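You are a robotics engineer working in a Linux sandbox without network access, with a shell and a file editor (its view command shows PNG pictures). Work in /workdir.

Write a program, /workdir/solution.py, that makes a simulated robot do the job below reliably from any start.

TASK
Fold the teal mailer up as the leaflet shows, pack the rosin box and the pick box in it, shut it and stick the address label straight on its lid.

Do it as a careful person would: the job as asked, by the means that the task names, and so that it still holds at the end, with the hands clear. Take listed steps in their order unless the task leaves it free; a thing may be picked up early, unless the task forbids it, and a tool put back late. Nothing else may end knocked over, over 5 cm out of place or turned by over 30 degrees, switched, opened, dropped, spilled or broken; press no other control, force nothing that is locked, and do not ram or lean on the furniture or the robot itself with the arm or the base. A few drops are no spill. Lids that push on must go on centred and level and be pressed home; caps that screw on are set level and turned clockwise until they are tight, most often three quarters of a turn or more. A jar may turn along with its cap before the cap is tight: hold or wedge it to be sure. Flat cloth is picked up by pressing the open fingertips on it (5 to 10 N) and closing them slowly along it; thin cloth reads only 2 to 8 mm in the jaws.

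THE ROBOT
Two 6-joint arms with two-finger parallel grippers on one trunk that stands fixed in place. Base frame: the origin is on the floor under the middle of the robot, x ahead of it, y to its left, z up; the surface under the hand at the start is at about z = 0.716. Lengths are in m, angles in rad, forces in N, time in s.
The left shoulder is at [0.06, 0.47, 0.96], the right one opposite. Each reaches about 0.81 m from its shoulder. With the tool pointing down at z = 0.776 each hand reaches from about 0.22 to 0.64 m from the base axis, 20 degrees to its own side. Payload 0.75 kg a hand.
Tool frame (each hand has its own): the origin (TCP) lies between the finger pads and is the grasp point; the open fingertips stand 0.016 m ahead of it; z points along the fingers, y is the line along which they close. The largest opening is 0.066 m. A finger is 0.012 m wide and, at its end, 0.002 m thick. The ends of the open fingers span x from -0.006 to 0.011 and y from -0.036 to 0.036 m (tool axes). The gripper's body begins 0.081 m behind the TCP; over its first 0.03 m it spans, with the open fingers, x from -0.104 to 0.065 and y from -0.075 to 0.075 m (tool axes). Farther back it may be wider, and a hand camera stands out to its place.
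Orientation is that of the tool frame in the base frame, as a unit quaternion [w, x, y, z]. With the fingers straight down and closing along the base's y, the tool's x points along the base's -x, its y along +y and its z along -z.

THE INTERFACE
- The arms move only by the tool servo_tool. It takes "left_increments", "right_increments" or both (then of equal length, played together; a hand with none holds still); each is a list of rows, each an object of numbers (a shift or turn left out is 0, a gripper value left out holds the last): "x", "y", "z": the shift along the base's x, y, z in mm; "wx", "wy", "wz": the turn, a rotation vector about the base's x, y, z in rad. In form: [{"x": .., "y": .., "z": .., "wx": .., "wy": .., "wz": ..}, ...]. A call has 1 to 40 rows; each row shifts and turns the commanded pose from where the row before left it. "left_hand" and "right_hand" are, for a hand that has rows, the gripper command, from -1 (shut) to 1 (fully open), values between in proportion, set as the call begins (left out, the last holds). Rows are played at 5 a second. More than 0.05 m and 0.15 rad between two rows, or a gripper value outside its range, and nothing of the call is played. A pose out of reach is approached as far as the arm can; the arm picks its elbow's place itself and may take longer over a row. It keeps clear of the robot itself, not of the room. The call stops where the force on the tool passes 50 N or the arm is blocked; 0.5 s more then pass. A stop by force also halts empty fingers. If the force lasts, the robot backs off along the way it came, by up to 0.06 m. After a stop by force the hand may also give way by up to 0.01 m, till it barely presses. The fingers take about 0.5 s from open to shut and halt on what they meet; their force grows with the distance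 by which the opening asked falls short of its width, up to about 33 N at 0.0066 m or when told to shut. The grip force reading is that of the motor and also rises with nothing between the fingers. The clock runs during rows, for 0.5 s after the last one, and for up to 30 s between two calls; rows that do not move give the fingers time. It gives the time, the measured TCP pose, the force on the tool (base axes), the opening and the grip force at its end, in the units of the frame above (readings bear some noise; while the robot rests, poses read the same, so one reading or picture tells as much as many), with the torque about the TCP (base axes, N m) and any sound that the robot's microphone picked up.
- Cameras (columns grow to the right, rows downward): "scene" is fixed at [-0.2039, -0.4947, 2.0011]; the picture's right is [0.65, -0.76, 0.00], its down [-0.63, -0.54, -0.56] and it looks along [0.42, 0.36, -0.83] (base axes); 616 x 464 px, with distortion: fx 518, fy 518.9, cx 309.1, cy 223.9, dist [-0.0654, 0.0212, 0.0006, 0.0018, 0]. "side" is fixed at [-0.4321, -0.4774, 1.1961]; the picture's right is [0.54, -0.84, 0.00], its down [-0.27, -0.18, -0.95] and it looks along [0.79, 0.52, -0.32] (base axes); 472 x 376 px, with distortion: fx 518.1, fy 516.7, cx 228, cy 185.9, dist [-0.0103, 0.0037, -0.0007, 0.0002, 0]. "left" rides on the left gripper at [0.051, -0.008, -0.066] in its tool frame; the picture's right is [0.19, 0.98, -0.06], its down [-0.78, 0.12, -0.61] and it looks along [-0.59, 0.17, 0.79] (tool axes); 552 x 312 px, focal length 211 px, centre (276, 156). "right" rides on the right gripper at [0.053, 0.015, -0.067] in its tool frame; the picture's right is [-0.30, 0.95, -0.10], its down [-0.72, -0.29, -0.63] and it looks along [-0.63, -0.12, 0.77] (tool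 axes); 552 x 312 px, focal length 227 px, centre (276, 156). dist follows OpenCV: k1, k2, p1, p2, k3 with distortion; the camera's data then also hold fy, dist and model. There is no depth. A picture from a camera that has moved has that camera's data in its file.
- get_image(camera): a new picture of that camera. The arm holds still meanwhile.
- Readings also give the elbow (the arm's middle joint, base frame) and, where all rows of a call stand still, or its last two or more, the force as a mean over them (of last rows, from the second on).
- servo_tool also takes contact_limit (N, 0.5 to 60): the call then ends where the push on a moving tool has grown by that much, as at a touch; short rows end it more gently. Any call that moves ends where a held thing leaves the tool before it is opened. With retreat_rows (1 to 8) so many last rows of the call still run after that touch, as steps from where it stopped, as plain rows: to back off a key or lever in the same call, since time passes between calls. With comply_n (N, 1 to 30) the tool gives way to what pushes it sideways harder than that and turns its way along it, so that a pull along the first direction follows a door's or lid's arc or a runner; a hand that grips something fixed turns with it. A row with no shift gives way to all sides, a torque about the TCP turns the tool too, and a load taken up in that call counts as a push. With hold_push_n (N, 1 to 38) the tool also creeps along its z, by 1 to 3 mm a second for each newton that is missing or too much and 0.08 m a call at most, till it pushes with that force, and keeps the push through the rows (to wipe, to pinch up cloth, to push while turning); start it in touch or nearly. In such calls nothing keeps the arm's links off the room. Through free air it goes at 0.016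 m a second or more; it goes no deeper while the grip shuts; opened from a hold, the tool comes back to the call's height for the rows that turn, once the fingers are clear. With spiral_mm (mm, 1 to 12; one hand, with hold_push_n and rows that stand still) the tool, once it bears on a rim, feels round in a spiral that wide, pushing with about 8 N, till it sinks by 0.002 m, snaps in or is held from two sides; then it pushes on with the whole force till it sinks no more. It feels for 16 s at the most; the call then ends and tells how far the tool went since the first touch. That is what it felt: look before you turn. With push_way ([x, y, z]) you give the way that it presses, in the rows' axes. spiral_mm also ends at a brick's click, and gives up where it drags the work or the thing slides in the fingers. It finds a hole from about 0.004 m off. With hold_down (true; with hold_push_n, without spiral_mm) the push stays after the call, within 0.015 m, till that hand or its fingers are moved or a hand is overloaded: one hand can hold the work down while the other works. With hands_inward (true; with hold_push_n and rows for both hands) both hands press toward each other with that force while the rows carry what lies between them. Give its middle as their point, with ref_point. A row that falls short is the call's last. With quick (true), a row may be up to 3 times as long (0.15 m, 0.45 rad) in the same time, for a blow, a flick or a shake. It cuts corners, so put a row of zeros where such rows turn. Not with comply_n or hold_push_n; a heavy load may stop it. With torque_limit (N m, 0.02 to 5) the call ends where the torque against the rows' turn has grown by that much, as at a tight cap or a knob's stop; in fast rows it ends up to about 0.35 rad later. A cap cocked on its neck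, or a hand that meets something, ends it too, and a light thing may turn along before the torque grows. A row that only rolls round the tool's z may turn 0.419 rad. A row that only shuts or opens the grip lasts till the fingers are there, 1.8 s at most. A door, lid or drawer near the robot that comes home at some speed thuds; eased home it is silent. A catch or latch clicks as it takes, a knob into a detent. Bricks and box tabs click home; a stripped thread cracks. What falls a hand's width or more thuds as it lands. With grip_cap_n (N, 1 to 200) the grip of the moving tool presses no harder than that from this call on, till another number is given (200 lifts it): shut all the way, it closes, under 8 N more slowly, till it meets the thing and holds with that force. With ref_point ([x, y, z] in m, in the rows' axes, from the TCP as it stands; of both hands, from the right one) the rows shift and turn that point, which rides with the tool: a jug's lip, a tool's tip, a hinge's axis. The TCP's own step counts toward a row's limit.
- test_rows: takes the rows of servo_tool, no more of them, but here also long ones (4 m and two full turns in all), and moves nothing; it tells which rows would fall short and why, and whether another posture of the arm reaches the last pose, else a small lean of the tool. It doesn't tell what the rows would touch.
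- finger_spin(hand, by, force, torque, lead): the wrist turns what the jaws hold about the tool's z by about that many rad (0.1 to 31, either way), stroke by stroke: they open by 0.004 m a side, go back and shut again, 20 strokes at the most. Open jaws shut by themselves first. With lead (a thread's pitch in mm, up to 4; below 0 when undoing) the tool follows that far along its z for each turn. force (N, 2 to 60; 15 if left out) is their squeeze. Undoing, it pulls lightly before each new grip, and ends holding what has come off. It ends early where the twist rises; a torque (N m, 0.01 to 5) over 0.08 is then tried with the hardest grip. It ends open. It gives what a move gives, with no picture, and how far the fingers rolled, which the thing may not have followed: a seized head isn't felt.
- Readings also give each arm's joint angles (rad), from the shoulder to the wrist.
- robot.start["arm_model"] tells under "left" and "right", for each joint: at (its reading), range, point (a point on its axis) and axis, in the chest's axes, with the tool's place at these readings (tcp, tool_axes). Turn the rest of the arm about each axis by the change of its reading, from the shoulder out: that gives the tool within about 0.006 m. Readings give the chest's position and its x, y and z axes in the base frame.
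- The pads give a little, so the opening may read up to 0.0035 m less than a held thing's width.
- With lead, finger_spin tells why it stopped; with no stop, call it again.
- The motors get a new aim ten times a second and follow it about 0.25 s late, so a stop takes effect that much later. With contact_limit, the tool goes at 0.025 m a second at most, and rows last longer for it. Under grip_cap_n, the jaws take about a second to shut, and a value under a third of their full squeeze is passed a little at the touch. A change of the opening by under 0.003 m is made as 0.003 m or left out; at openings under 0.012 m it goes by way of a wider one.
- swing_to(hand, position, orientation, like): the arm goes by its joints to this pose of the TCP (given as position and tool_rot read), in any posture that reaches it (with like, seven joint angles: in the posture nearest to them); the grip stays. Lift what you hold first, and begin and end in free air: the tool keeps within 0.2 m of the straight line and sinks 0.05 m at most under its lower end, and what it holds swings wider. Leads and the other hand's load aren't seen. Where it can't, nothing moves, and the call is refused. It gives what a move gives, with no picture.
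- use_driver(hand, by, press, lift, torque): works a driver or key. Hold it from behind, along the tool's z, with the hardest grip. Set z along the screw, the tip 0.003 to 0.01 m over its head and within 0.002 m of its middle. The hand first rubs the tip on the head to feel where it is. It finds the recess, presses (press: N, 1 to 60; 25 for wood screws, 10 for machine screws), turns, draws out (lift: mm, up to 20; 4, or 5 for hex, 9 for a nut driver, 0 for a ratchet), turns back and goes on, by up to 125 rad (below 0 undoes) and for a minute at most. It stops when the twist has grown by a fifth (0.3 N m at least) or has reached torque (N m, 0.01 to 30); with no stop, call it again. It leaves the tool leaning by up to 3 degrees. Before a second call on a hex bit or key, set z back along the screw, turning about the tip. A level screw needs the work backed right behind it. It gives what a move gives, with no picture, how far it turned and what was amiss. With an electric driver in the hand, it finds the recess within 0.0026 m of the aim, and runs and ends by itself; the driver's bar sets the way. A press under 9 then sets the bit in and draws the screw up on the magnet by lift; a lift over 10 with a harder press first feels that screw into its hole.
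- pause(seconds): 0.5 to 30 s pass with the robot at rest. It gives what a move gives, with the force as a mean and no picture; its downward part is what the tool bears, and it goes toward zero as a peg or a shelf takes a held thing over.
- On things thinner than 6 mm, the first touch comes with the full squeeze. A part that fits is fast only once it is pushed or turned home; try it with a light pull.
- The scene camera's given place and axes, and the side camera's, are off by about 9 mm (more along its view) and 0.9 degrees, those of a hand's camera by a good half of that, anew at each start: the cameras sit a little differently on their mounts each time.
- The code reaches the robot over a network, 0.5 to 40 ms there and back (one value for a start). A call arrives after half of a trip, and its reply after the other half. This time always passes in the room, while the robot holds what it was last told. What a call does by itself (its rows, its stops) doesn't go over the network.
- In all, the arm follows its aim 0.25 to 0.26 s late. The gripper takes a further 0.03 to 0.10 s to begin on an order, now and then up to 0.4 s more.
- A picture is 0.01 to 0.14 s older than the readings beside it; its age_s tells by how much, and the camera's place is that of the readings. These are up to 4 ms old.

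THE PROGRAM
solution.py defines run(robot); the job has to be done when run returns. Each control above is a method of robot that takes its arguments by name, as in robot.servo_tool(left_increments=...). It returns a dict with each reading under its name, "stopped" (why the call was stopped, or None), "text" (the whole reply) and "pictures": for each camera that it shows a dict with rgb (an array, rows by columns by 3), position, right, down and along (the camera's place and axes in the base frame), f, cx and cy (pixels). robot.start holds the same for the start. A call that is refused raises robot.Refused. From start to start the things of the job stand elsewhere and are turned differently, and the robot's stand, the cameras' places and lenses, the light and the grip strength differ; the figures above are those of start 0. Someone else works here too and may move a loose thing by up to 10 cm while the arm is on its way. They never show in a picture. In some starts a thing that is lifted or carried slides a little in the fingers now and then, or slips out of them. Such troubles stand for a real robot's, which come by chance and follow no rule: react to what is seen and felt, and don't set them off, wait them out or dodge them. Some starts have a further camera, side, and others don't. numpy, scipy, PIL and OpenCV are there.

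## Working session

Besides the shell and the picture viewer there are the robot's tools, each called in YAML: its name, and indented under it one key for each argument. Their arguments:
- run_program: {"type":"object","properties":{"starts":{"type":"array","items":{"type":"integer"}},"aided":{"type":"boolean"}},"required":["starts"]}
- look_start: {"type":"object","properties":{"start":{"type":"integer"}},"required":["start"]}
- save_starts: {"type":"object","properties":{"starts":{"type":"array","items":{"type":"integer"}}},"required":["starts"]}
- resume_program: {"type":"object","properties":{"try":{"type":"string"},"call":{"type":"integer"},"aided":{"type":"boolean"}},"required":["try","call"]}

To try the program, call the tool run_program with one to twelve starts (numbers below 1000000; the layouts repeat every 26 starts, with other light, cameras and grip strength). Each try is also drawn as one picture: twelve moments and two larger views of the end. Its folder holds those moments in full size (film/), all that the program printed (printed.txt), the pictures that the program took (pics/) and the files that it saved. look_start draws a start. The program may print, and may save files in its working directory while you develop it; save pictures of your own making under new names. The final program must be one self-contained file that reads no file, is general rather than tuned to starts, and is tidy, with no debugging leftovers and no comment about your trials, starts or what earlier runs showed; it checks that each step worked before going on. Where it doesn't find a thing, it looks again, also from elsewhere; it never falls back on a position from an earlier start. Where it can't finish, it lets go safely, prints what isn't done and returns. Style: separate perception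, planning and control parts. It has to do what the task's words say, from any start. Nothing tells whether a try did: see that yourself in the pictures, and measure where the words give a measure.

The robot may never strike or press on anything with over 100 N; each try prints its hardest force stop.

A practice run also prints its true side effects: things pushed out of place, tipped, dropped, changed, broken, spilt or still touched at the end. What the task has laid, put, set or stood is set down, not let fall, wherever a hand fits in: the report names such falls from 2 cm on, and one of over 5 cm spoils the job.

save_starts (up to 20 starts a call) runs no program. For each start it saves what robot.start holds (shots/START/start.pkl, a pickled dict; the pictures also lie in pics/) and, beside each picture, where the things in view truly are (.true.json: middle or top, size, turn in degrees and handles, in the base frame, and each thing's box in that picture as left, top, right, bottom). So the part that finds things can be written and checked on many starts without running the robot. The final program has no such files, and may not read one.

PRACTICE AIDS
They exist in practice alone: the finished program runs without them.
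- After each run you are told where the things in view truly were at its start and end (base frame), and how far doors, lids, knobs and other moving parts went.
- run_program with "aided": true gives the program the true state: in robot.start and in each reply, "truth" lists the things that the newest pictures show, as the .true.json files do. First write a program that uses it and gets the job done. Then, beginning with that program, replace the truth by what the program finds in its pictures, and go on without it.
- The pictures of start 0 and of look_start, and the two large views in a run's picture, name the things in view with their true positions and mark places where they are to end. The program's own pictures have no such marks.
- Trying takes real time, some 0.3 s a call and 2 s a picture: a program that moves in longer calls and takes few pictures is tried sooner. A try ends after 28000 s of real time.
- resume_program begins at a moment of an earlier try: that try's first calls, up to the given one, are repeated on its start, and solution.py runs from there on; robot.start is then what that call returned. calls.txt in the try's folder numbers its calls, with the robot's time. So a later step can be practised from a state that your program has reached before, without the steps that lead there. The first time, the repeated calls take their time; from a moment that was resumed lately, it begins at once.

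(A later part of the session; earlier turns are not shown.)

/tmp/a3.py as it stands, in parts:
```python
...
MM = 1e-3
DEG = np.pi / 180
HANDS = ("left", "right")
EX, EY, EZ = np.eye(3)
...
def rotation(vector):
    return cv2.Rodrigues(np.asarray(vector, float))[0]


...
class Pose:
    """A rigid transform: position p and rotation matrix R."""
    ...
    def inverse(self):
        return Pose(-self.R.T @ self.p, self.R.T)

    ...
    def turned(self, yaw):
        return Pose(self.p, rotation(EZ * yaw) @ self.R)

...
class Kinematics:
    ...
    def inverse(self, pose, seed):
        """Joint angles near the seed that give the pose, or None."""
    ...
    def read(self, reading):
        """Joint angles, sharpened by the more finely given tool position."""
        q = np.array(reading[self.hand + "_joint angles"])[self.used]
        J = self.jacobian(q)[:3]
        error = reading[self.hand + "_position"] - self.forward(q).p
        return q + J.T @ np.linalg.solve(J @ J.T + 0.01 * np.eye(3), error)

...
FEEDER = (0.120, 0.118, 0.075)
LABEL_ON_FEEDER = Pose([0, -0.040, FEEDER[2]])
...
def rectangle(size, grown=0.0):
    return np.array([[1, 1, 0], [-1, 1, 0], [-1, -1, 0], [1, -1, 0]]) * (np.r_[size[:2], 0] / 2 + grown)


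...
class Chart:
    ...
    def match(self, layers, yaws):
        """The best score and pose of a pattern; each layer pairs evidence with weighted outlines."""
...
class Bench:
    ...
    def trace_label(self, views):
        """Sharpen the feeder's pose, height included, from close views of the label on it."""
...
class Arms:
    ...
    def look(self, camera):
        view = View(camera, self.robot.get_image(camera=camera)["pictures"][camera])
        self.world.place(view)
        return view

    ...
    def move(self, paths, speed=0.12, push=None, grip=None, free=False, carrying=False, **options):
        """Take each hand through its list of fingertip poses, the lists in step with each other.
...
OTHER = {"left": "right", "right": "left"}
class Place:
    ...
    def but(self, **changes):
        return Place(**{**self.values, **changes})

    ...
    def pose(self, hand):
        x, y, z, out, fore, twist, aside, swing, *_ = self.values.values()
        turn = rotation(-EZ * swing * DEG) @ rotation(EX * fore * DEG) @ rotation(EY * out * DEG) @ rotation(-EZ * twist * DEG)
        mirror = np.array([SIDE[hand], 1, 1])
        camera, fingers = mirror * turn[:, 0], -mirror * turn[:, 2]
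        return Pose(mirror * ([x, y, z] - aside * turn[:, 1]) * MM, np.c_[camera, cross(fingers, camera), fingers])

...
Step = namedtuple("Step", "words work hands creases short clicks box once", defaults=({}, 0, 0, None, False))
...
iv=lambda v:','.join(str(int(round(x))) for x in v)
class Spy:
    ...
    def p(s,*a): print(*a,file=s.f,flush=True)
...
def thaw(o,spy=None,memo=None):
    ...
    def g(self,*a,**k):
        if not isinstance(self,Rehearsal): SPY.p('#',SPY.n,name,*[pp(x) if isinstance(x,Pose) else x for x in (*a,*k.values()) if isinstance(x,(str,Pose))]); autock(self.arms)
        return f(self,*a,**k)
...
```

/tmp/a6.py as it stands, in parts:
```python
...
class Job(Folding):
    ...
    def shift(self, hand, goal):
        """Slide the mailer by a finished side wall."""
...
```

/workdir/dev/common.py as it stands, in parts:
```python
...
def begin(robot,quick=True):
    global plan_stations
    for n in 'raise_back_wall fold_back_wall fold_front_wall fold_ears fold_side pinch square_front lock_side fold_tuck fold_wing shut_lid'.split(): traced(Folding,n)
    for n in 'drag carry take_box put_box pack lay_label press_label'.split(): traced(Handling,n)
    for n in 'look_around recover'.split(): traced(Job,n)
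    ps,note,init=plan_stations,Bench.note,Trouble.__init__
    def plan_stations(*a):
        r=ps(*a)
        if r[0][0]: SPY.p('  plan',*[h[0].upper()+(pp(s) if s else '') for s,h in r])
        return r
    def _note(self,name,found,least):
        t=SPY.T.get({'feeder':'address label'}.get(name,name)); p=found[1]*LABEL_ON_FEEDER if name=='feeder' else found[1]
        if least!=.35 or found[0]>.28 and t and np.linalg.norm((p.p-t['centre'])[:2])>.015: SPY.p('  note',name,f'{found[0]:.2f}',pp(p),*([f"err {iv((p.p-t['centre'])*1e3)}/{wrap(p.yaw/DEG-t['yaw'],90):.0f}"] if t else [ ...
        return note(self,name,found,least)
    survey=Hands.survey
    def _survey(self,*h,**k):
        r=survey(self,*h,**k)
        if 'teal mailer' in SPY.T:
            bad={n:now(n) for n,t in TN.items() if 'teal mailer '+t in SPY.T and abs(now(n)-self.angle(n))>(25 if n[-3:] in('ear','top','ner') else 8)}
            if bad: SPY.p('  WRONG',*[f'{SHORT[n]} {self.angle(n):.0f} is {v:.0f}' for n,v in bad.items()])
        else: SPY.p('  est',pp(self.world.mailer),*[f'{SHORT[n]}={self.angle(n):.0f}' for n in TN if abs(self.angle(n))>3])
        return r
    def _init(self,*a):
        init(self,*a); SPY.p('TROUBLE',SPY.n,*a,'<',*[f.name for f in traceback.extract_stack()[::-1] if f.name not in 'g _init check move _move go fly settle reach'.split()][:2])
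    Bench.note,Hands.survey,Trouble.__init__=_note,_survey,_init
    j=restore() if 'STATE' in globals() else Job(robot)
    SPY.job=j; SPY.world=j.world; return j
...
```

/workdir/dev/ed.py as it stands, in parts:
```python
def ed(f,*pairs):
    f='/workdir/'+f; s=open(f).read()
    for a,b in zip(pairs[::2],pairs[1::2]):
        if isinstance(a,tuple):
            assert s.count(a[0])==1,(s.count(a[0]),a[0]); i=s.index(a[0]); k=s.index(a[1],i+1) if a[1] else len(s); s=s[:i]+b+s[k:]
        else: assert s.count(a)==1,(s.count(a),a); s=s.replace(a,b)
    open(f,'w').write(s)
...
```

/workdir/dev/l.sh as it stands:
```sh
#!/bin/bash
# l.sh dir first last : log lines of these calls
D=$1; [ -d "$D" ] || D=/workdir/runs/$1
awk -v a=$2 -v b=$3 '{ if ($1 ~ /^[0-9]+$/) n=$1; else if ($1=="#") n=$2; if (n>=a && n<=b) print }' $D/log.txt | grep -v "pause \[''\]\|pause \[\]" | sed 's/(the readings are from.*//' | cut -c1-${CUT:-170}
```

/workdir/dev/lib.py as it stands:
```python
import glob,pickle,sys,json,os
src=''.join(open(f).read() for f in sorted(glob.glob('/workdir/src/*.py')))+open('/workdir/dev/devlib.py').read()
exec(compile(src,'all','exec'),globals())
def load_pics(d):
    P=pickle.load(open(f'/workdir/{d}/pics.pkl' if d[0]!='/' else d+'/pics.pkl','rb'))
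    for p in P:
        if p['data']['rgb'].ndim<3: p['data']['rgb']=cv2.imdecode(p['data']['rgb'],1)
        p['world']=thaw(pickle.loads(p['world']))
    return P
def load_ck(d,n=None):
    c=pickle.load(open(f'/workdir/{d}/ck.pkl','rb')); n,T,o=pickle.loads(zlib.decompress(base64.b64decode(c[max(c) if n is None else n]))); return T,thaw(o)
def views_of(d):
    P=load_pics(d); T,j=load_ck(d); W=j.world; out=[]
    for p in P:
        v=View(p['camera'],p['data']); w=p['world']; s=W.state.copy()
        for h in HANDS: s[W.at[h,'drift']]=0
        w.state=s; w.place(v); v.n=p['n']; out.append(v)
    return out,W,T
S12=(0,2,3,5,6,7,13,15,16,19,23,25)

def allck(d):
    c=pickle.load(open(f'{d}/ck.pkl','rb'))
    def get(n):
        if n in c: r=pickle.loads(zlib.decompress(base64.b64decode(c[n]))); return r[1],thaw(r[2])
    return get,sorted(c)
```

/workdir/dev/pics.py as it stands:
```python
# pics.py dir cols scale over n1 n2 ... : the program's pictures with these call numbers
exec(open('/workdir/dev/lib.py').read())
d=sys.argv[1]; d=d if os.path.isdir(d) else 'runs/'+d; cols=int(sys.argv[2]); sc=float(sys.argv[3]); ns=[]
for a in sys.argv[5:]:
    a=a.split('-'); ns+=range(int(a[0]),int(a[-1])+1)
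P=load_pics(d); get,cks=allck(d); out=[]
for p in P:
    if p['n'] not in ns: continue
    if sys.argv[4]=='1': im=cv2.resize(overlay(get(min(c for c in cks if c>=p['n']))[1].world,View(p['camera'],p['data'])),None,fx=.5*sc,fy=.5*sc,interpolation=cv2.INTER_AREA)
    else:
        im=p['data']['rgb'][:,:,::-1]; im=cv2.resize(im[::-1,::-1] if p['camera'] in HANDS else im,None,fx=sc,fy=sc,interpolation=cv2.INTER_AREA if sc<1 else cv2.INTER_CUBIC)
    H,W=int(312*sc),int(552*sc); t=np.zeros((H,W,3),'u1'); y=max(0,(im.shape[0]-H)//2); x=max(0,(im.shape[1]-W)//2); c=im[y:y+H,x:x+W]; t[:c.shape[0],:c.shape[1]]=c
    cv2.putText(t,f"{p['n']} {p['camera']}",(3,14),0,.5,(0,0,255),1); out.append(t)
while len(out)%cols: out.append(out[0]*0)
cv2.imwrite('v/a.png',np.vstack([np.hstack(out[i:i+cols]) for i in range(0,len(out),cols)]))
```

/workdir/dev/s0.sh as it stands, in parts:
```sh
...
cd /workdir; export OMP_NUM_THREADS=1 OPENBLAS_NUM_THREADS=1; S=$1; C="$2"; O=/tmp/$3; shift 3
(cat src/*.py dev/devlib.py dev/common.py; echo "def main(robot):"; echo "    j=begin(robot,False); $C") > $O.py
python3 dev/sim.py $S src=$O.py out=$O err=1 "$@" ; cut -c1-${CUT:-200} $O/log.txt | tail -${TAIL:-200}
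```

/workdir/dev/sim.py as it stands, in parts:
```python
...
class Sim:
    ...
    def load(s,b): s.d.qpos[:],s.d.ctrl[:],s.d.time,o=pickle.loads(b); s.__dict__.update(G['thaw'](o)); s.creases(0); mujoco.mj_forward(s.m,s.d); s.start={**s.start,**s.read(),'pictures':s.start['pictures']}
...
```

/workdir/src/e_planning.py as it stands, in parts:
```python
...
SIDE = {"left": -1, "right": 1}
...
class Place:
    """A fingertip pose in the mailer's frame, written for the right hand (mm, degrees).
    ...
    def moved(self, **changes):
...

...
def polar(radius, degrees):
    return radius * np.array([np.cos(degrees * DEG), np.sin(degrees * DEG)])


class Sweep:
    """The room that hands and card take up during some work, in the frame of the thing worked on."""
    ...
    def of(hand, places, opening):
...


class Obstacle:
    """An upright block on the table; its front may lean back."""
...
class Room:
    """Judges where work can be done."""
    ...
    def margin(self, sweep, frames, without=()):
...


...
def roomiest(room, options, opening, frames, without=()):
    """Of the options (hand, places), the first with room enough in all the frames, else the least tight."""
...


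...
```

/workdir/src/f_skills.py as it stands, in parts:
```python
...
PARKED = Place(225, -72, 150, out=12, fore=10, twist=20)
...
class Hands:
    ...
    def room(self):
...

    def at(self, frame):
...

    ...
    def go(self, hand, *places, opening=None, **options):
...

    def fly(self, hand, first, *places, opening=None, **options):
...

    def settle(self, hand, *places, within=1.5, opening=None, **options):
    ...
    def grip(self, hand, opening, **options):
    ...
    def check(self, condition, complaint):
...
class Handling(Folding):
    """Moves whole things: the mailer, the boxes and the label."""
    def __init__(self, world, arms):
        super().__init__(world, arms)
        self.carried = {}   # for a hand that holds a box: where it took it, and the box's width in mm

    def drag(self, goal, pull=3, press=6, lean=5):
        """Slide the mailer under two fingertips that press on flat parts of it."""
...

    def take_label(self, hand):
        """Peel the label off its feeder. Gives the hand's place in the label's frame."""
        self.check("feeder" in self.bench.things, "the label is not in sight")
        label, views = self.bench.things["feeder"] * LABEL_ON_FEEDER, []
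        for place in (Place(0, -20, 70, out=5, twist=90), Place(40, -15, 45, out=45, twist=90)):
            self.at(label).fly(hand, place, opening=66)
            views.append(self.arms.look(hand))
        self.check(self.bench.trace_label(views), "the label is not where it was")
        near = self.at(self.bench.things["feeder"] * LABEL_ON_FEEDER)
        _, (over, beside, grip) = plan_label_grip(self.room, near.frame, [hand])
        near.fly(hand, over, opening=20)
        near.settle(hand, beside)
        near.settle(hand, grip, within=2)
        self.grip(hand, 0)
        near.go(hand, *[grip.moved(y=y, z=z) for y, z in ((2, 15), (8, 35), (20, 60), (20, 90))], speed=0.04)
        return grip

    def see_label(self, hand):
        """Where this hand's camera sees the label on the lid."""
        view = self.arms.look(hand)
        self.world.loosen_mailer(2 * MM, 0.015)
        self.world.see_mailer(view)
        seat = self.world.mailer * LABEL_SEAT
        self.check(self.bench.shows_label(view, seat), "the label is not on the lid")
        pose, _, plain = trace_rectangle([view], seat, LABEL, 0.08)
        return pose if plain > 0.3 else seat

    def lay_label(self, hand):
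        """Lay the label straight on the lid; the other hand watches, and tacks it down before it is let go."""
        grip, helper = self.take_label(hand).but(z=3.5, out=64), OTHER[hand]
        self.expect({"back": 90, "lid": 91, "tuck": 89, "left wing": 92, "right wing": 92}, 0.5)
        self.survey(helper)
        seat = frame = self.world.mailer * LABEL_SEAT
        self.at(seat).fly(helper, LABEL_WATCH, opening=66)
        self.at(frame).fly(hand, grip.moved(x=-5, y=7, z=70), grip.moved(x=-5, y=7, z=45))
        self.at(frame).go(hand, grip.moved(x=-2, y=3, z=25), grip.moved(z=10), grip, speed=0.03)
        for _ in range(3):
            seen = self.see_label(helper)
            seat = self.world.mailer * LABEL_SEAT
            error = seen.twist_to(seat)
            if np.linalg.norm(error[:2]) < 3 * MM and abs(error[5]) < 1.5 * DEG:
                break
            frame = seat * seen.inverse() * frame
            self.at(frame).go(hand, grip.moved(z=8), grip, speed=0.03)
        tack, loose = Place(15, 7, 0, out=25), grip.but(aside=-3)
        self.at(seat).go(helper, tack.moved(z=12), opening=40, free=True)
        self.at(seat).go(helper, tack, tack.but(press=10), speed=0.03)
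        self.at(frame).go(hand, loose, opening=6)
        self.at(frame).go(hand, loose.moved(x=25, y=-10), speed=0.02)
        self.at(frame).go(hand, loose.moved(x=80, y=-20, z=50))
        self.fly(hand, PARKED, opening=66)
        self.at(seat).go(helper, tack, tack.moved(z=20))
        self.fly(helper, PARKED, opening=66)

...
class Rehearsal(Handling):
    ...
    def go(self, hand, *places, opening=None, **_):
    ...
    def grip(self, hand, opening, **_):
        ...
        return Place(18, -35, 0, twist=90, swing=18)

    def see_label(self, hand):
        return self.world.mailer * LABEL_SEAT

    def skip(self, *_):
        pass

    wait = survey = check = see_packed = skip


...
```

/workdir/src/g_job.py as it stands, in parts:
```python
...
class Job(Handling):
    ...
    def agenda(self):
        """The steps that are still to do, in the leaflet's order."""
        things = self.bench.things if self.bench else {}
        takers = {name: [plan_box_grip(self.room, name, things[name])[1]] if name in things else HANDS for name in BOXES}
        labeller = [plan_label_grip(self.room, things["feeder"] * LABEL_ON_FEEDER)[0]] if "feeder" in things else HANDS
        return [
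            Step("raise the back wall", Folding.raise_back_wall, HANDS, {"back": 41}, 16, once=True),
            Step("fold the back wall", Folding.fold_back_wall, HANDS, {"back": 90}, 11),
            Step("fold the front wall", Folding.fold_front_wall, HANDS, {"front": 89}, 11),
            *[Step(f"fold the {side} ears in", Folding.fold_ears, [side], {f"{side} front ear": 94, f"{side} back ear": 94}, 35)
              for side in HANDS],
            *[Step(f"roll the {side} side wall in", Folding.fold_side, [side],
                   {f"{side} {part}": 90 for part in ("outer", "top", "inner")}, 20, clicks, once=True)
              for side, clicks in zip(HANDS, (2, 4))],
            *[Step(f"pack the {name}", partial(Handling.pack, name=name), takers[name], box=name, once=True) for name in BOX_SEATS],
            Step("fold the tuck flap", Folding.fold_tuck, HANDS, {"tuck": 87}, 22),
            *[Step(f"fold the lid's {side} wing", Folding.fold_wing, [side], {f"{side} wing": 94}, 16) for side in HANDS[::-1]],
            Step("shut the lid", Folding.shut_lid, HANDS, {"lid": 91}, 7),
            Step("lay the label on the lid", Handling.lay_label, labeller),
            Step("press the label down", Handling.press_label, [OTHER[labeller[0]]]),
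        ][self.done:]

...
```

```bash
cd /workdir && grep -n "^class \|^def \|    def " src/c_perception.py | cut -c1-110 | awk '{printf "%s | ", $0} END {print ""}'; sed -n '/^class Bench/,$p' src/c_perception.py; sed -n '/^def trace_rectangle/,/^class /p' src/c_perception.py
```

```text
5:class View: | 8:    def __init__(self, camera, data): | 21:    def project(self, points): | 25:    def rays(self, pixels): | 29:    def on_level(self, pixels, height): | 33:    def shows(self, points, margin=4): | 38:    def across(self, points, tangents, outwards): | 48:    def silhouette(self, outlines): | 62:    def sample(image, pixels): | 66:    def brightness(self): | 70:    def teal_excess(self): | 74:    def tealness(self): | 78:    def teal_votes(self): | 83:    def teal_shares(self): | 87:    def chroma(self): | 91:def find_steps(view, pixels, normals, reach, signal, inside, outside): | 107:def panel_edges(spacing=4 * MM): | 121:def card_points(creases): | 126:def card_hits(poses, origin, targets): | 143:class World: | 151:    def __init__(self, start): | 178:    def __getitem__(self, key): | 184:    def mailer(self): | 189:    def table(self): | 193:    def creases(self): | 196:    def base(self, hand): | 200:    def joint_error(self, hand, q, travel): | 205:    def true_joints(self, hand): | 208:    def tool(self, hand): | 211:    def tip(self, hand): | 214:    def mount(self, hand): | 217:    def place(self, view): | 236:    def place_all(self, views): | 243:    def follow(self, reading): | 258:    def assume(self, index, values, spreads): | 264:    def assume_mailer(self, pose, shift, turn): | 267:    def loosen_mailer(self, shift, turn): | 271:    def assume_creases(self, degrees, spread_degrees): | 275:    def _fit(self, measure, rounds=(1, 0.7, 0.5, 0.3, 0.15, 0.07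, 0, 0)): | 280:            def reach_of(slopes): | 298:    def _update(self, measure, least_share): | 305:    def see_fingers(self, view): | 311:        def measure(reach_of): | 322:    def cover(self, views): | 328:    def search_mailer(self, views): | 335:        def worth(offsets): | 348:    def see_mailer(self, view, least_share=0.3): | 354:        def measure(reach_of): | 387:    def find_mailer(self, views, guesses): | 406:class Chart: | 409:    def __init__(self, pose, reach, cell): | 415:    def level(height): | 418:    def lay(self, view, image): | 421:    def match(self, layers, yaws): | 440:def locate_blank(world, views): | 447:def fit_rectangle(views, guess, size, play, reach, turns): | 474:def trace_rectangle(views, guess, size, play): | 480:class Bench: | 483:    def __init__(self, world, views): | 495:    def tint(self, view): | 500:    def share(self, views, height, test): | 510:    def is_bare(self, view): | 514:    def is_white(self, view): | 517:    def is_red(self, view): | 521:    def is_yellow(self, view): | 525:    def map_table(self, views): | 528:    def note(self, name, found, least): | 534:    def find_stand(self): | 539:    def find_wall(self): | 547:    def find_feeder(self, views): | 554:    def match_box(self, name, views): | 564:    def find_box(self, name, views): | 568:    def follow_box(self, name, views): | 574:    def trace_box(self, name, view): | 580:    def packed(self, name): | 587:    def shows_label(self, view, pose): | 590:    def trace_label(self, views): | 
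class Bench:
    """What lies on the table besides the mailer, told by how it differs from the table's colour."""

    def __init__(self, world, views):
        """The views show the flat blank; the table's colour in each camera is taken from around it."""
        self.world = world
        self.things = {}    # poses of the middles of their footprints
        self.chart, self.bare = Chart.level(world.table), None
        ring = world.mailer(EDGES[1] + 20 * MM * EDGES[3])
        samples = {}
        for view in views:
            column, line = view.project(ring[view.shows(ring)]).astype(int).T
            samples.setdefault(view.camera, []).extend(view.chroma[line, column][view.teal_votes[line, column] < 0])
        self.wood = {camera: np.median(found, axis=0) for camera, found in samples.items() if len(found) > 20}

    def tint(self, view):
        """Each pixel's colour along the table's (1 = the same) and across it."""
        wood = self.wood[view.camera]
        return view.chroma @ wood / (wood @ wood), view.chroma @ [wood[1], -wood[0]] / (wood @ wood)

    def share(self, views, height, test):
        """For each cell at this height above the table: the share of the pictures in which it passes the test."""
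        chart = Chart.level(self.world.table + height)
        passed, seen = 0, 0.5
        for view in views:
            if view.camera in self.wood:
                passes = test(view)
                passed, seen = passed + chart.lay(view, passes), seen + chart.lay(view, passes | (view.brightness > 75))
        return passed / seen

    def is_bare(self, view):
        along, across = self.tint(view)
        return (np.abs(along - 1.15) < 0.55) & (np.abs(across) < 0.25) & (view.brightness > 60) | (view.teal_votes > 0)

    def is_white(self, view):
        return (self.tint(view)[0] < 0.6) & (view.rgb.min(axis=2) > 120) & (view.tealness < 0.08)

    def is_red(self, view):
        redder, yellower = np.moveaxis(view.chroma - self.wood[view.camera], 2, 0)
        return (redder > 0.25) & (redder > yellower + 0.3) & (view.brightness > 50)

    def is_yellow(self, view):
        redder, yellower = np.moveaxis(view.chroma - self.wood[view.camera], 2, 0)
        return (yellower - 1.5 * redder > 0.25) & (yellower > -0.1) & (view.brightness > 70) & (view.tealness < 0)

    def map_table(self, views):
        self.bare = np.clip(4 * (self.share(views, 0, self.is_bare) - 0.4), -1, 1)

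    def note(self, name, found, least):
        score, pose = found
        if score > least:
            self.things[name] = pose
        return score > least

    def find_stand(self):
        rim = rectangle(STAND, 0.03) * [1, 0.7, 1] - [0, 0.3 * (STAND[1] / 2 + 0.03), 0]
        return self.note("stand", self.chart.match([(-self.bare, [(rim, -3), (rectangle(STAND), 1)])],
                                                   np.arange(-130, -49, 2) * DEG), 0.7)

    def find_wall(self):
        bare = np.where(self.chart.points[..., 0] < 0.55, 1, self.bare)
        if "stand" in self.things:
            bare[np.all(np.abs(self.things["stand"].inverse()(self.chart.points)) < np.array(STAND) / 2 + 0.02, axis=2)] = 1
        strip = rectangle((0.7, 0.08))
        return self.note("wall", self.chart.match([(-bare, [(strip + 0.04 * EY, 1), (strip - 0.04 * EY, -1)])],
                                                  np.arange(-120, -59, 3) * DEG), 1.3)

    def find_feeder(self, views):
        white = self.share(views, FEEDER[2], self.is_white)
        return self.note("feeder", self.chart.match(
            [(-self.bare, [(rectangle(FEEDER, 0.025), -1), (rectangle(FEEDER), 1)]),
             (white, [(rectangle(FEEDER, 0.04), -0.15), (LABEL_ON_FEEDER(rectangle(LABEL)), 1)])],
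            np.arange(-180, 180, 4) * DEG), 0.5)

    def match_box(self, name, views):
        """A box shows coloured ends with a white band between them, and table or card around it."""
        size = BOXES[name]
        top, band = rectangle(size), rectangle(size) * [1, 0.38, 1]
        ring, rim = rectangle(size, 0.03), (rectangle(size, 0.006), 0)
        colour, white, bare = (self.share(views, size[2], test)
                               for test in (self.is_red if name == "rosin box" else self.is_yellow, self.is_white, self.is_bare))
        return self.chart.match([(colour, [(ring, -0.2), rim, (top, 1), (band, 0)]), (white, [(ring, -0.2), rim, (band, 1)]),
                                 (bare, [(ring, 1), rim])], np.arange(0, 180, 10) * DEG)

    def find_box(self, name, views):
        groups = [views] + [[view] for view in views if view.camera in HANDS]
        return self.note(name, max((self.match_box(name, group) for group in groups), key=lambda found: found[0]), 0.25)

    def follow_box(self, name, views):
        """Notice if views that were not aimed at a box plainly show that it has been shifted."""
        score, pose = self.match_box(name, views)
        if name in self.things and 25 * MM < np.linalg.norm(pose.p - self.things[name].p) < 120 * MM:
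            self.note(name, (score, pose), 0.35)

    def trace_box(self, name, view):
        """Sharpen a box's pose from a close view. Returns whether it is there."""
        lift = BOXES[name][2] * EZ
        top, _, plain = trace_rectangle([view], self.things[name].shifted(lift), BOXES[name], 0.13)
        return self.note(name, (plain, top.shifted(-lift)), 0.3)

    def packed(self, name):
        """Whether the box lies between the mailer's walls, clear of where the lid's flaps go."""
        if name not in self.things or self.world.creases["front"] < 45 * DEG:
            return False
        corners = (self.world.mailer.inverse() * self.things[name])(rectangle(BOXES[name]))
        return bool(np.all(np.abs(corners[:, :2]) < [78 * MM, 52 * MM]))

    def shows_label(self, view, pose):
        return Chart(pose, np.array(LABEL) / 2, 2 * MM).lay(view, self.is_white(view)).mean() > 0.15

    def trace_label(self, views):
        """Sharpen the feeder's pose, height included, from close views of the label on it."""
        guess = self.things["feeder"] * LABEL_ON_FEEDER
        fits = [trace_rectangle([view], guess, LABEL, 0.08) for view in views]
        weight = 0.05 * np.outer(EZ, EZ)
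        pull = weight @ guess.p
        for view, (pose, _, _) in zip(views, fits):
            sight = unit(pose.p - view.pose.p)
            across = np.eye(3) - np.outer(sight, sight)
            weight, pull = weight + across, pull + across @ pose.p
        label = Pose(np.linalg.solve(weight, pull), fits[0][0].toward(fits[-1][0], 0.5).R)
        return self.note("feeder", (min(plain for _, _, plain in fits), label * LABEL_ON_FEEDER.inverse()), 0.3)


def trace_rectangle(views, guess, size, play):
    """fit_rectangle from coarse to fine."""
    guess, sides, _ = fit_rectangle(views, guess, size, play, 16 * MM, np.arange(-21, 22, 3) * DEG)
    return fit_rectangle(views, guess, sides, 0.06, 4 * MM, np.arange(-3, 3.1, 0.5) * DEG)


class Bench:
```

```bash
cd /workdir && cp -r src /tmp/src_bak4 && cat dev/ed.py && python3 dev/ed.py <<'E'
ed(PL,'''        self.obstacles["robot's deck"] = Obstacle(Pose(), (2 * 0.176, 1.3, 0.825))
''','''        self.obstacles["robot's deck"] = Obstacle(Pose(), (2 * 0.176, 1.3, 0.830))
        for hand, arm in world.arms.items():
            self.obstacles[f"{hand} arm's foot"] = Obstacle(Pose(arm.points[0] * EY), (2 * 0.156, 0.19, 0.905))
''',
('def plan_label_grip(','''    return roomiest(room, options, 20, [label], ("feeder", "label"))'''),'''LABEL_GRIP = Place(18, -35, 0, out=70, twist=90, swing=18)
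LABEL_APPROACH = (LABEL_GRIP.moved(x=43, y=-14, z=45), LABEL_GRIP.moved(x=27, y=-9, z=3), LABEL_GRIP)


def plan_push(hand, shift):
    """How to push the feeder by this shift in its own frame: the fingertips' place on its side, with the line of the push
    between them, their way to that place, and the frames along the arc that the feeder then takes."""
    frames = [Pose(rotation(EZ * shift.yaw * (share - 1) / 2) @ shift.p * [share, share, 0]).turned(share * shift.yaw)
              for share in np.linspace(0, 1, 9)]
    across, along, _ = rotation(-EZ * shift.yaw / 2) @ shift.p / MM
    half = -np.sign(across) * FEEDER[0] / 2 / MM
    side = np.sign(SIDE[hand] * half)
    touch = Place(side * (abs(half) + 5), np.clip(half * (along - half * shift.yaw) / across, -18, 18), 50, out=4 + 22 * side)
    return [touch.moved(x=20 * side, z=100), touch.moved(x=20 * side), touch], frames


def plan_feeder_shift(room, bench, hand):
    """The least shift of the feeder that lets the hand get at the label; None if it can stay where it is."""
    feeder, reach = bench.things["feeder"], Sweep.of(hand, LABEL_APPROACH, 20)
    table = cKDTree(bench.chart.points[bench.bare > 0])

    def worth(shift):
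        margins = [room.margin(reach, [feeder * (shift or Pose()) * LABEL_ON_FEEDER], ("feeder", "label"))[0] - 10 * MM * bool(shift)]
        if not shift:
            return min(*margins, 18 * MM)
        places, frames = plan_push(hand, shift)
        frames = [feeder * frame for frame in frames]
        margins += [room.margin(sweep, frames, ("feeder", "label")).min() + 6 * MM
                    for sweep in (Sweep.of(hand, places, 66), Sweep({}, rectangle(FEEDER)))]
        overhang = table.query(frames[-1](rectangle(FEEDER, 0.02)))[0][rectangle(FEEDER)[:, 0] * shift.p[0] > 0].max()
        return min(*margins, 18 * MM, 50 * MM - overhang) - 0.01 * np.linalg.norm(shift.p)

    shifts = [Pose(np.r_[polar(length, 20 + length * bend / 2) * [way, 1], 0]).turned(way * length * bend * DEG)
              for length in np.arange(0.03, 0.22, 0.015) for bend in (290, 150, 0, -150) for way in (1, -1)]
    return max([None, *shifts], key=worth)
#CUT''')
import re
s=open(PL).read(); s=re.sub(r'#CUT.*\n?','',s); open(PL,'w').write(s)
E
tail -5 src/e_planning.py; sed -n 1,25p dev/tplan.py; ls /tmp/bench.pkl
```

```text
def ed(f,*pairs):
    f='/workdir/'+f; s=open(f).read()
    for a,b in zip(pairs[::2],pairs[1::2]):
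        if isinstance(a,tuple):
            assert s.count(a[0])==1,(s.count(a[0]),a[0]); i=s.index(a[0]); k=s.index(a[1],i+1) if a[1] else len(s); s=s[:i]+b+s[k:]
        else: assert s.count(a)==1,(s.count(a),a); s=s.replace(a,b)
    open(f,'w').write(s)
S='src/f_skills.py'; J,P,C,PL,M='src/g_job.py','src/c_perception.py','src/d_control.py','src/e_planning.py','src/b_models.py'
import sys; exec(sys.stdin.read())
        return min(*margins, 18 * MM, 50 * MM - overhang) - 0.01 * np.linalg.norm(shift.p)

    shifts = [Pose(np.r_[polar(length, 20 + length * bend / 2) * [way, 1], 0]).turned(way * length * bend * DEG)
              for length in np.arange(0.03, 0.22, 0.015) for bend in (290, 150, 0, -150) for way in (1, -1)]
    return max([None, *shifts], key=worth)
import sys; sys.path.insert(0,'/workdir/dev')
from lay import *
B={n:thaw(b) for n,b in pickle.load(open('/tmp/bench.pkl','rb')).items()}
t0=time.time(); r=Rehearsal(B[0].world); SW=[]
for st,hs in STEPS:
    rs={h:Rehearsal(r.world) for h in hs}; SW.append({h:rs[h].sweep(st,h) for h in hs}); r=rs[hs[0]]
print(time.time()-t0,[len(s.points) for d in SW for s in d.values()])
for n in map(int,sys.argv[1:]) if sys.argv[1:] else S12:
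    b=B[n]; R=Room(b.world,b.things); t0=time.time()
    F=[Pose([x,y,b.world.mailer.p[2]],rotation(EZ*a*DEG)) for x in np.arange(.31,.435,.015) for y in np.arange(-.12,.125,.02) for a in range(-114,-65,8)]
    M=np.array([np.max([R.margin(s,F,BOXES) for s in d.values()],0) for d in SW]); k=M.min(0).argmax(); o=[]
    for d in SW:
        h=max(d,key=lambda h:R.margin(d[h],[F[k]],BOXES)); m=R.margins(d[h],[F[k]],BOXES); w=min(m,key=m.get); o.append(f'{h[0].upper()}{m[w][0]*1e3:.0f}{w[:2]}')
    print(n,iv(F[k].p[:2]*1e3),round(F[k].yaw/DEG),*o,'| best',iv(M.max(1)*1e3),f'{time.time()-t0:.0f}s')
/tmp/bench.pkl
```

```bash
cd /workdir && grep -n "def plan_label_grip\|def plan_push\|def plan_feeder_shift\|arm's foot" src/e_planning.py; cat > dev/tfeed.py <<'E'
exec(open('/workdir/dev/lib.py').read())
B={n:thaw(b) for n,b in pickle.load(open('/workdir/dev/bench.pkl','rb')).items()}
ims=[]
for s in range(26):
    T={}
    for f in glob.glob(f'/workdir/shots/{s}/pics/*.true.json'):
        d=json.load(open(f))
        for t in (d if isinstance(d,list) else d.get('things',d)): T[t['name']]=t
    l=T['address label']; b=copy.copy(B.get(s,B[0])); b.things={'feeder':Pose(l['centre']).turned(l['yaw']*DEG)*LABEL_ON_FEEDER.inverse()}
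    if s not in B: b.bare=np.ones_like(b.bare)
    R=Room(b.world,b.things); t0=time.time(); sh=plan_feeder_shift(R,b,'right'); f=b.things['feeder']; g=f*(sh or Pose())
    def worst(sw,fr):
        m=R.margins(sw,fr,('feeder','label')); w=min(m,key=lambda k:m[k].min()); return f'{m[w].min()*1e3:.0f}{w[-4:]}'
    o=[worst(Sweep.of('right',LABEL_APPROACH,20),[x*LABEL_ON_FEEDER]) for x in (f,g)]
    if sh:
        for a,c in ((f,sh),(g,sh.inverse())):
            pl,fr=plan_push('right',c); o+=[worst(Sweep.of('right',pl,66),[a*x for x in fr]),iv([pl[-1].values[k] for k in 'xy'])]
    print(s,iv(f.p[:2]*1e3),round(f.yaw/DEG),'->',*([iv(g.p[:2]*1e3),round(g.yaw/DEG)] if sh else []),*o,f'{time.time()-t0:.1f}s')
    if sh and s in B:
        im=np.dstack([(b.bare*100+128).astype('u1')]*3)
        for x,c in ((f,(0,0,255)),(g,(0,255,0))):
            q=np.abs(x.inverse()(b.chart.points))[...,:2].max(2); im[(q<.062)&(q>.056)]=c
        ims.append(im)
cv2.imwrite('/workdir/v/a.png',np.hstack(ims))
E
python3 dev/tfeed.py
```

```text
90:            self.obstacles[f"{hand} arm's foot"] = Obstacle(Pose(arm.points[0] * EY), (2 * 0.156, 0.19, 0.905))
207:def plan_push(hand, shift):
219:def plan_feeder_shift(room, bench, hand):
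0 327,-426 -102 -> 359,-510 -76 -35foot 45deck 46ight -65,-18 46ight 65,2 0.2s
1 363,-398 -107 -> 381,-471 -85 -14deck 39deck 63ight -65,-18 52ight 65,2 0.2s
2 274,-381 -88 -> 336,-483 -70 -54foot 36deck 16deck -65,-18 44deck 65,12 0.2s
3 309,-480 -111 -> 335,-582 -81 -59deck 33deck 40ight -65,-18 20deck 65,2 0.2s
4 388,-392 -59 -> 53ight 53ight 0.2s
5 288,-439 -95 -> 330,-519 -69 -47deck 32deck 20deck -65,-18 27deck 65,2 0.2s
6 307,-458 -59 -> 33deck 33deck 0.2s
7 413,-361 -94 -> 48deck 48deck 0.2s
8 346,-373 -82 -> 362,-399 -73 12deck 53deck 61deck -65,-18 59ight 65,2 0.2s
9 374,-360 -89 -> 23deck 23deck 0.2s
10 375,-344 -102 -> 386,-388 -89 -4foot 35deck 79ight -65,-18 50ight 65,2 0.2s
11 357,-436 -86 -> 371,-463 -77 13deck 50deck 57ight -65,-18 55ight 65,2 0.2s
12 419,-335 -74 -> 79ight 79ight 0.2s
13 501,-262 -101 -> 94ight 94ight 0.2s
14 316,-356 -104 -> 354,-454 -74 -50foot 44deck 52ight -65,-18 36deck 65,2 0.2s
15 500,-275 -60 -> 62ight 62ight 0.2s
16 425,-312 -92 -> 65deck 65deck 0.2s
17 376,-313 -101 -> 388,-356 -88 -11foot 40deck 79ight -65,-18 49ight 65,2 0.2s
18 309,-318 -83 -> 334,-356 -70 -26deck 33deck 24deck -65,-18 54ight 65,2 0.2s
19 304,-262 -125 -> 338,-439 -73 -65deck 31deck 38deck -65,-18 7foot 65,2 0.2s
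20 290,-331 -70 -> 260,-184 -47 -11deck 15deck 52ight 65,-12 -19deck -65,18 0.2s
21 390,-316 -114 -> 399,-391 -92 -37foot 40deck 73ight -65,-18 35ight 65,2 0.2s
22 389,-335 -78 -> 66deck 66deck 0.2s
23 269,-278 -119 -> 322,-450 -67 -69deck 29deck 18deck -65,-18 -14foot 65,2 0.2s
24 379,-374 -74 -> 68deck 68deck 0.2s
25 476,-289 -82 -> 91ight 91ight 0.2s
```

View /workdir/v/a.png

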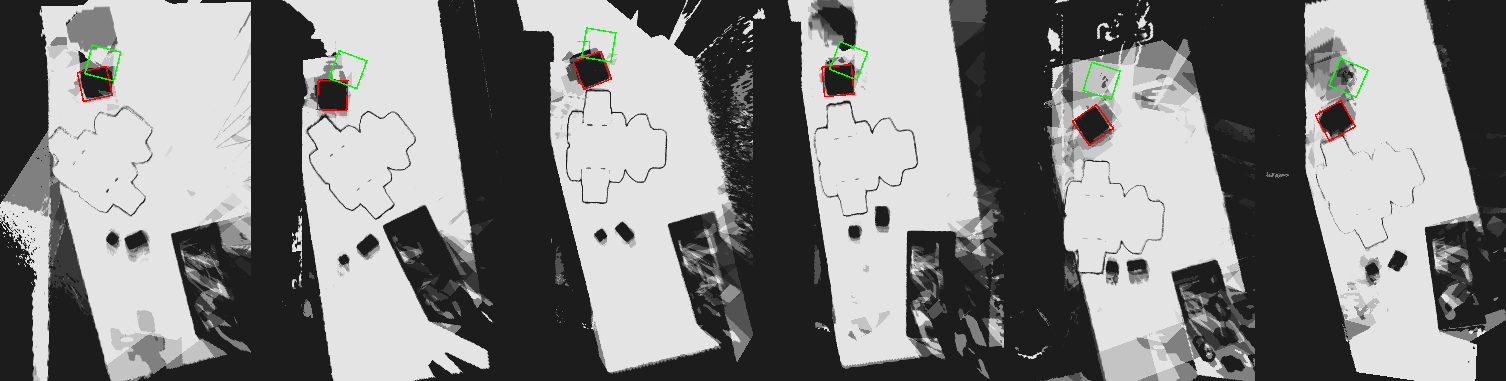

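```bash
cd /workdir && python3 dev/ed.py <<'E'
ed(PL,('def plan_push(',None),'''def plan_push(hand, feeder, goal):
    """The hand's way to the feeder's side, where the line of the push runs between the open fingertips,
    and the arc by which the feeder then gets to the goal."""
    shift = feeder.inverse() * goal
    arc = [feeder * Pose(rotation(EZ * shift.yaw * (share - 1) / 2) @ shift.p * [share, share, 0]).turned(share * shift.yaw)
           for share in np.linspace(0, 1, 13)]
    across, along, _ = rotation(-EZ * shift.yaw / 2) @ shift.p / MM
    half = -np.sign(across) * FEEDER[0] / 2 / MM
    side = np.sign(SIDE[hand] * half)
    touch = Place(side * (abs(half) + 3), np.clip(half * (along - half * shift.yaw) / across, -18, 18), 50, out=4 + 22 * side)
    return [touch.moved(x=20 * side, z=100), touch.moved(x=20 * side), touch], arc


def plan_feeder_spot(room, bench, hand):
    """The nearest spot for the feeder at which the hand gets at the label; None if it can stay where it is."""
    feeder, table = bench.things["feeder"], cKDTree(bench.chart.points[bench.bare > 0])

    def margin(places, opening, frames):
        return room.margin(Sweep.of(hand, places, opening), frames, ("feeder", "label")).min()

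    def worth(spot):
        if not spot:
            return margin(LABEL_APPROACH, 20, [feeder * LABEL_ON_FEEDER])
        places, arc = plan_push(hand, feeder, spot)
        overhang = table.query(spot(SIDE[hand] * 0.09 * EX))[0]
        return min(margin(LABEL_APPROACH, 20, [spot * LABEL_ON_FEEDER]) - 10 * MM, margin(places, 66, arc),
                   50 * MM - overhang, 18 * MM) - 0.01 * np.linalg.norm(spot.p - feeder.p)

    return max([None] + [feeder * Pose(np.r_[polar(length, slant + length * bend / 2) * [SIDE[hand], 1], 0])
                         .turned(SIDE[hand] * length * bend * DEG) for length in np.arange(0.03, 0.22, 0.015)
                         for slant, bend in ((20, 290), (20, 150), (20, 0), (8, 0))], key=worth)
''')
ed(S,('    def take_label(self, hand):\n        """Peel','    def see_label(self, hand):\n        """'),'''    def see_feeder(self, hand):
        self.check("feeder" in self.bench.things, "the label is not in sight")
        label, views = self.bench.things["feeder"] * LABEL_ON_FEEDER, []
        for place in (Place(-10, -10, 75, twist=90), Place(40, -5, 70, out=40, twist=90)):
            self.at(label).fly(hand, place, opening=66)
            views.append(self.arms.look(hand))
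        self.check(self.bench.trace_label(views), "the label is not where it was")
        return self.bench.things["feeder"]

    def push_feeder(self, hand, goal):
        """Push the feeder toward the goal for as far as the hand has room."""
        (above, beside, touch), arc = plan_push(hand, self.bench.things["feeder"], goal)
        roomy = self.room.margin(Sweep.of(hand, [beside, touch], 66), arc, ("feeder", "label")) > 12 * MM
        self.check(roomy.any(), "there is no room to push the feeder")
        arc = arc[:np.flatnonzero(roomy)[-1] + 1]
        self.at(arc[0]).fly(hand, above, beside, opening=66)
        self.arms.move({hand: [frame * touch.pose(hand) for frame in arc]}, speed=0.04)
        self.bench.things["feeder"] = arc[-1]
        self.at(arc[-1]).go(hand, beside, above)

    def return_feeder(self, hand):
        if self.feeder_home:
            self.push_feeder(hand, self.feeder_home)
            self.feeder_home = None
            self.fly(hand, PARKED)

    def take_label(self, hand):
        """Peel the label off its feeder, which is first pushed out if it stands too close to the robot."""
        for _ in range(3):
            feeder = self.see_feeder(hand)
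            spot = plan_feeder_spot(self.room, self.bench, hand)
            if not spot:
                break
            self.feeder_home = self.feeder_home or feeder
            self.push_feeder(hand, spot)
        self.check(not spot, "the label is too close to the robot")
        near, (over, beside, grip) = self.at(feeder * LABEL_ON_FEEDER), LABEL_APPROACH
        near.fly(hand, over, opening=20)
        near.settle(hand, beside)
        near.settle(hand, grip, within=2)
        self.grip(hand, 0)
        near.go(hand, *[grip.moved(y=y, z=z) for y, z in ((2, 15), (8, 35), (20, 60), (20, 90))], speed=0.04)

''',
'''        grip, helper = self.take_label(hand).but(z=3.5, out=64), OTHER[hand]
''','''        grip, helper = LABEL_GRIP.but(z=3.5, out=64), OTHER[hand]
        self.take_label(hand)
''',
'''    def take_label(self, hand):
        return Place(18, -35, 0, twist=90, swing=18)

''','',
'wait = survey = check = see_packed = skip','wait = survey = check = see_packed = take_label = skip',
'''where it took it, and the box's width in mm
''','''where it took it, and the box's width in mm
        self.feeder_home = None
''')
ed(J,'''        labeller = [plan_label_grip(self.room, things["feeder"] * LABEL_ON_FEEDER)[0]] if "feeder" in things else HANDS
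''','''        labeller = "left" if "feeder" in things and things["feeder"].p[1] > 0 else "right"
''',
'''Handling.lay_label, labeller),''','''Handling.lay_label, [labeller]),''',
'''[OTHER[labeller[0]]]),
''','''[OTHER[labeller]]),
            Step("leave the feeder where it stood", Handling.return_feeder, [labeller]),
''')
ed('dev/common.py',"pack lay_label press_label'","pack lay_label press_label push_feeder'")
E
n=$(grep "^# [0-9]* fold_tuck" runs/063_start13/log.txt | head -1 | cut -d' ' -f2); dev/l.sh 063_start13 $n $((n+125)) | grep -v "^[0-9]* [LR] [-0-9,]* \(e[-0-9,]* \)\?\(F[-0-9,]* \)\?\(w[0-9.]* \)\?|$" | cut -c1-130
```

```text
# 416 fold_tuck left
418 R 72,-13,67 F0,-1,21 | RT=95 RI=85 R375,75,739/88 P373,19,738/-91
419 R 72,-13,67 e0,-1,-2 F0,-5,32 | RI=86
420 R 71,-13,67 e-1,-1,-2 F6,-10,38 | RT=94 M377,40,727/-91 P373,20,738/-91
  see 450/547 447/536 err 2,-1/-0.3
424 L -105,56,200 w39.9 | R376,75,739/88
427 L -51,33,137 e3,-6,-3 w2.3 | lid=12 tuck=146 LW=-27 RT=95 RI=85 M386,39,728/-94 R388,73,740/84 P382,18,739/-94
429 L -53,21,167 e1,-2,-1 w1.7 | back=91 lid=6 tuck=83 LW=-12 RW=-1 M386,38,727/-94 R388,73,739/85 P382,18,738/-94
431 L -225,-72,149 w65.7 | front=90
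432 R 132,-27,100 | R387,73,739/85 P382,17,738/-94
  see 652/751 628/739 650/752 634/743 err 2,-1/0.1
# 437 fold_wing right
439 L -72,-13,69 F-1,-5,24 | LT=95
440 L -71,-13,68 F-4,-10,35 | LT=94 R388,73,739/85
441 L -71,-13,68 F-5,-12,34 | R388,72,739/85 P383,17,738/-94
  see 432/560 413/531 err 3,-1/0.1
445 R 124,75,117 w0.0 | M387,38,727/-94
446 R 125,54,117 | lid=2 RW=5
447 R 122,58,118 e3,4,1 w47.5 | lid=6 RW=21
448 R 58,56,118 | lid=-3 RW=133
449 R 58,49,117 w7.9 | lid=3 RT=94 RW=169 M388,37,727/-94 R389,72,739/85 P384,17,738/-94
451 R 160,39,117 w47.9 | lid=-1 RW=94
453 L -132,-27,99 | LT=93 M389,37,727/-94 R390,72,739/85 P385,17,738/-94
  see 658/801 663/796 656/780 642/801 err 2,0/0.1
# 458 fold_wing left
459 R 73,-12,78 w50.2 | RW=95 M389,38,727/-94 R391,73,739/85
460 R 73,-12,68 F1,-2,20 | RT=95 RW=94 M390,38,727/-94 P386,18,738/-94
461 R 72,-12,67 F2,-3,32 | RT=94 RI=86 R392,73,739/85
  see 514/576 505/568 err 3,-1/0.1
467 L -126,56,117 e-2,2,-1 | lid=3 LW=1
468 L -123,59,119 e-4,4,1 w47.2 | lid=5 LW=20
469 L -59,58,117 w47.9 | lid=-4 LW=130
470 L -58,51,117 w8.6 | LW=166 P387,18,738/-94
472 L -158,41,118 w47.5 | back=90 lid=-1 LW=92
474 R 132,-27,99 | M391,38,727/-94
  see 649/758 654/751 610/763 652/755 err 2,-1/0.5 RW+4
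# 479 shut_lid left
482 L -11,-8,115 e-1,2,1 | back=91 lid=37 tuck=111 M388,38,727/-93 R389,74,739/85 P385,18,738/-93
483 L -11,-10,110 e-1,1,2 w42.2 | lid=36 tuck=127 M381,39,727/-93 R383,74,739/86 P380,18,738/-93
484 L -11,-11,107 e-1,0,3 w34.3 | lid=37 tuck=140 M377,39,727/-93 R380,74,739/86 P376,18,738/-93
485 L -9,-22,82 e1,0,7 w34.7 | lid=62 tuck=139 M381,37,727/-93 R383,73,739/87 P379,17,738/-93
486 L -9,-26,82 e1,0,4 w44.6 | lid=66 tuck=124 M382,38,727/-93 R384,73,739/86 P380,17,738/-93
487 L -10,-31,82 w53.8 | lid=70 tuck=104 M382,39,727/-93 R383,74,739/87 P380,18,738/-93
488 L -11,-36,65 e-1,-2,-1 | front=89 lid=91 tuck=90 RT=93 M380,40,727/-93 R381,76,739/87 P378,20,738/-93
491 L -10,-34,135 | lid=76 tuck=101 P378,19,738/-93
  see 496/870 676/876 644/863 582/883 err 2,-1/-0.1
TROUBLE 496 the lid crease is at 77 degrees < inspect do_next_step
# 496 recover
  see 750/865 751/865 747/863 err 2,-1/-0.1
# 504 look_around
  note feeder 1.02 467,-253/-100 err 5,1,-1/1
  see 510/783 674/842 713/880 678/845 err 2,-1/0.0
TROUBLE 526 the lid crease is at 77 degrees < inspect recover
# 526 shut_lid left
528 L -11,-37,78 e-1,-2,-3 | lid=79 tuck=99 P379,19,738/-93
529 L -13,-38,64 e-3,-1,-2 | lid=91 tuck=88 P378,21,738/-93
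532 L -9,-36,137 | lid=77 tuck=100 P379,21,738/-93
  see 502/783 709/889 711/891 705/882 err 2,0/0.0 tuck-7
TROUBLE 537 the lid crease is at 78 degrees < inspect do_next_step
# 537 recover
  see 733/891 745/896 745/898 err 2,-1/-0.2 tuck-7
```

```bash
cd /workdir && for r in 063_start2 063_start3 063_start6 063_start7 063_start19 058_start20; do echo == $r; n=$(grep "^# [0-9]* shut_lid" runs/$r/log.txt | head -1 | cut -d' ' -f2); python3 - <<E
import re
st={}
for l in open('/workdir/runs/$r/log.txt'):
    m=re.match(r'(\d+) ',l)
    if not m: continue
    n=int(m[1]); new={k:v for k,v in re.findall(r'\b(front|back|lid|tuck|LW|RW)=(-?\d+)',l)}
    if n>$n and st: print('before',*[f'{k}={v}' for k,v in st.items()]); st=None
    if st is not None: st.update(new)
    elif new or 'heard' in l: print(n,*[f'{k}={v}' for k,v in new.items()],'click' if 'click' in l else '',end='; ')
print()
E
done; python3 dev/pics.py runs/063_start13 2 1.4 0 495 496
```

```text
== 063_start2
before back=90 lid=-1 LW=92 RW=94 front=90 tuck=82
617 back=91 lid=35 tuck=109 ; 618 lid=39 tuck=122 ; 619 lid=38 tuck=134 ; 620 lid=62 tuck=135 ; 621 lid=65 tuck=126 ; 622 lid=67 tuck=105 ; 623 front=89 lid=91 tuck=88 ; 
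== 063_start3
before back=90 lid=-1 LW=96 RW=93 front=89 tuck=82
617 back=91 lid=34 tuck=113 ; 618 lid=38 tuck=125 LW=93 ; 619 lid=39 tuck=136 ; 620 lid=65 tuck=135 ; 621 lid=69 tuck=117 ; 622 lid=72 tuck=103 ; 623 lid=91 tuck=88 ; 634 lid=80 ; 642 tuck=98 ; 664 lid=79 ; 720 tuck=99 ; 834 lid=78 ; 900 back=90 ; 
== 063_start6
before back=90 lid=-1 LW=92 RW=93 front=90 tuck=83
603 back=91 lid=38 tuck=108 LW=91 ; 604 tuck=126 ; 605 lid=39 tuck=139 ; 606 lid=68 tuck=140 ; 607 lid=64 tuck=129 ; 608 lid=67 tuck=108 ; 609 lid=81 tuck=97 ; 610 front=89 lid=91 tuck=92 ; 612 tuck=88 ; 634 tuck=89 ; 635 tuck=88 ; 
== 063_start7
before back=90 lid=-1 RW=91 LW=92 front=90 tuck=83
585 back=91 lid=38 tuck=106 ; 586 lid=40 tuck=122 ; 587 lid=43 tuck=129 ; 588 lid=72 tuck=128 ; 589 tuck=113 LW=91 ; 590 lid=73 tuck=102 ; 591 front=89 lid=91 tuck=88 ; 616 tuck=89 ; 617 tuck=88 ; 632 lid=92 ; 633 lid=91 ; 
== 063_start19
before back=90 lid=-1 LW=94 RW=94 front=90 tuck=82
495 back=91 lid=39 tuck=106 ; 496 lid=41 tuck=122 ; 497 tuck=133 ; 498 lid=66 tuck=132 ; 499 lid=70 tuck=112 ; 500 lid=71 tuck=103 ; 501 front=89 lid=91 tuck=88 ; 
== 058_start20
before back=90 lid=-1 LW=94 RW=93 front=90 tuck=86
462 back=91 lid=34 tuck=111 ; 463 lid=37 tuck=127 ; 464 lid=38 tuck=137 ; 465 lid=68 tuck=136 ; 466 lid=66 tuck=123 ; 467 lid=70 tuck=104 ; 468 front=89 lid=90 tuck=89 ; 469 lid=91 tuck=88 ; 493 tuck=89 ; 495 lid=90 ; 498 lid=91 ; 502 tuck=88 ; 506 lid=92 ; 507 lid=91 ; 
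```

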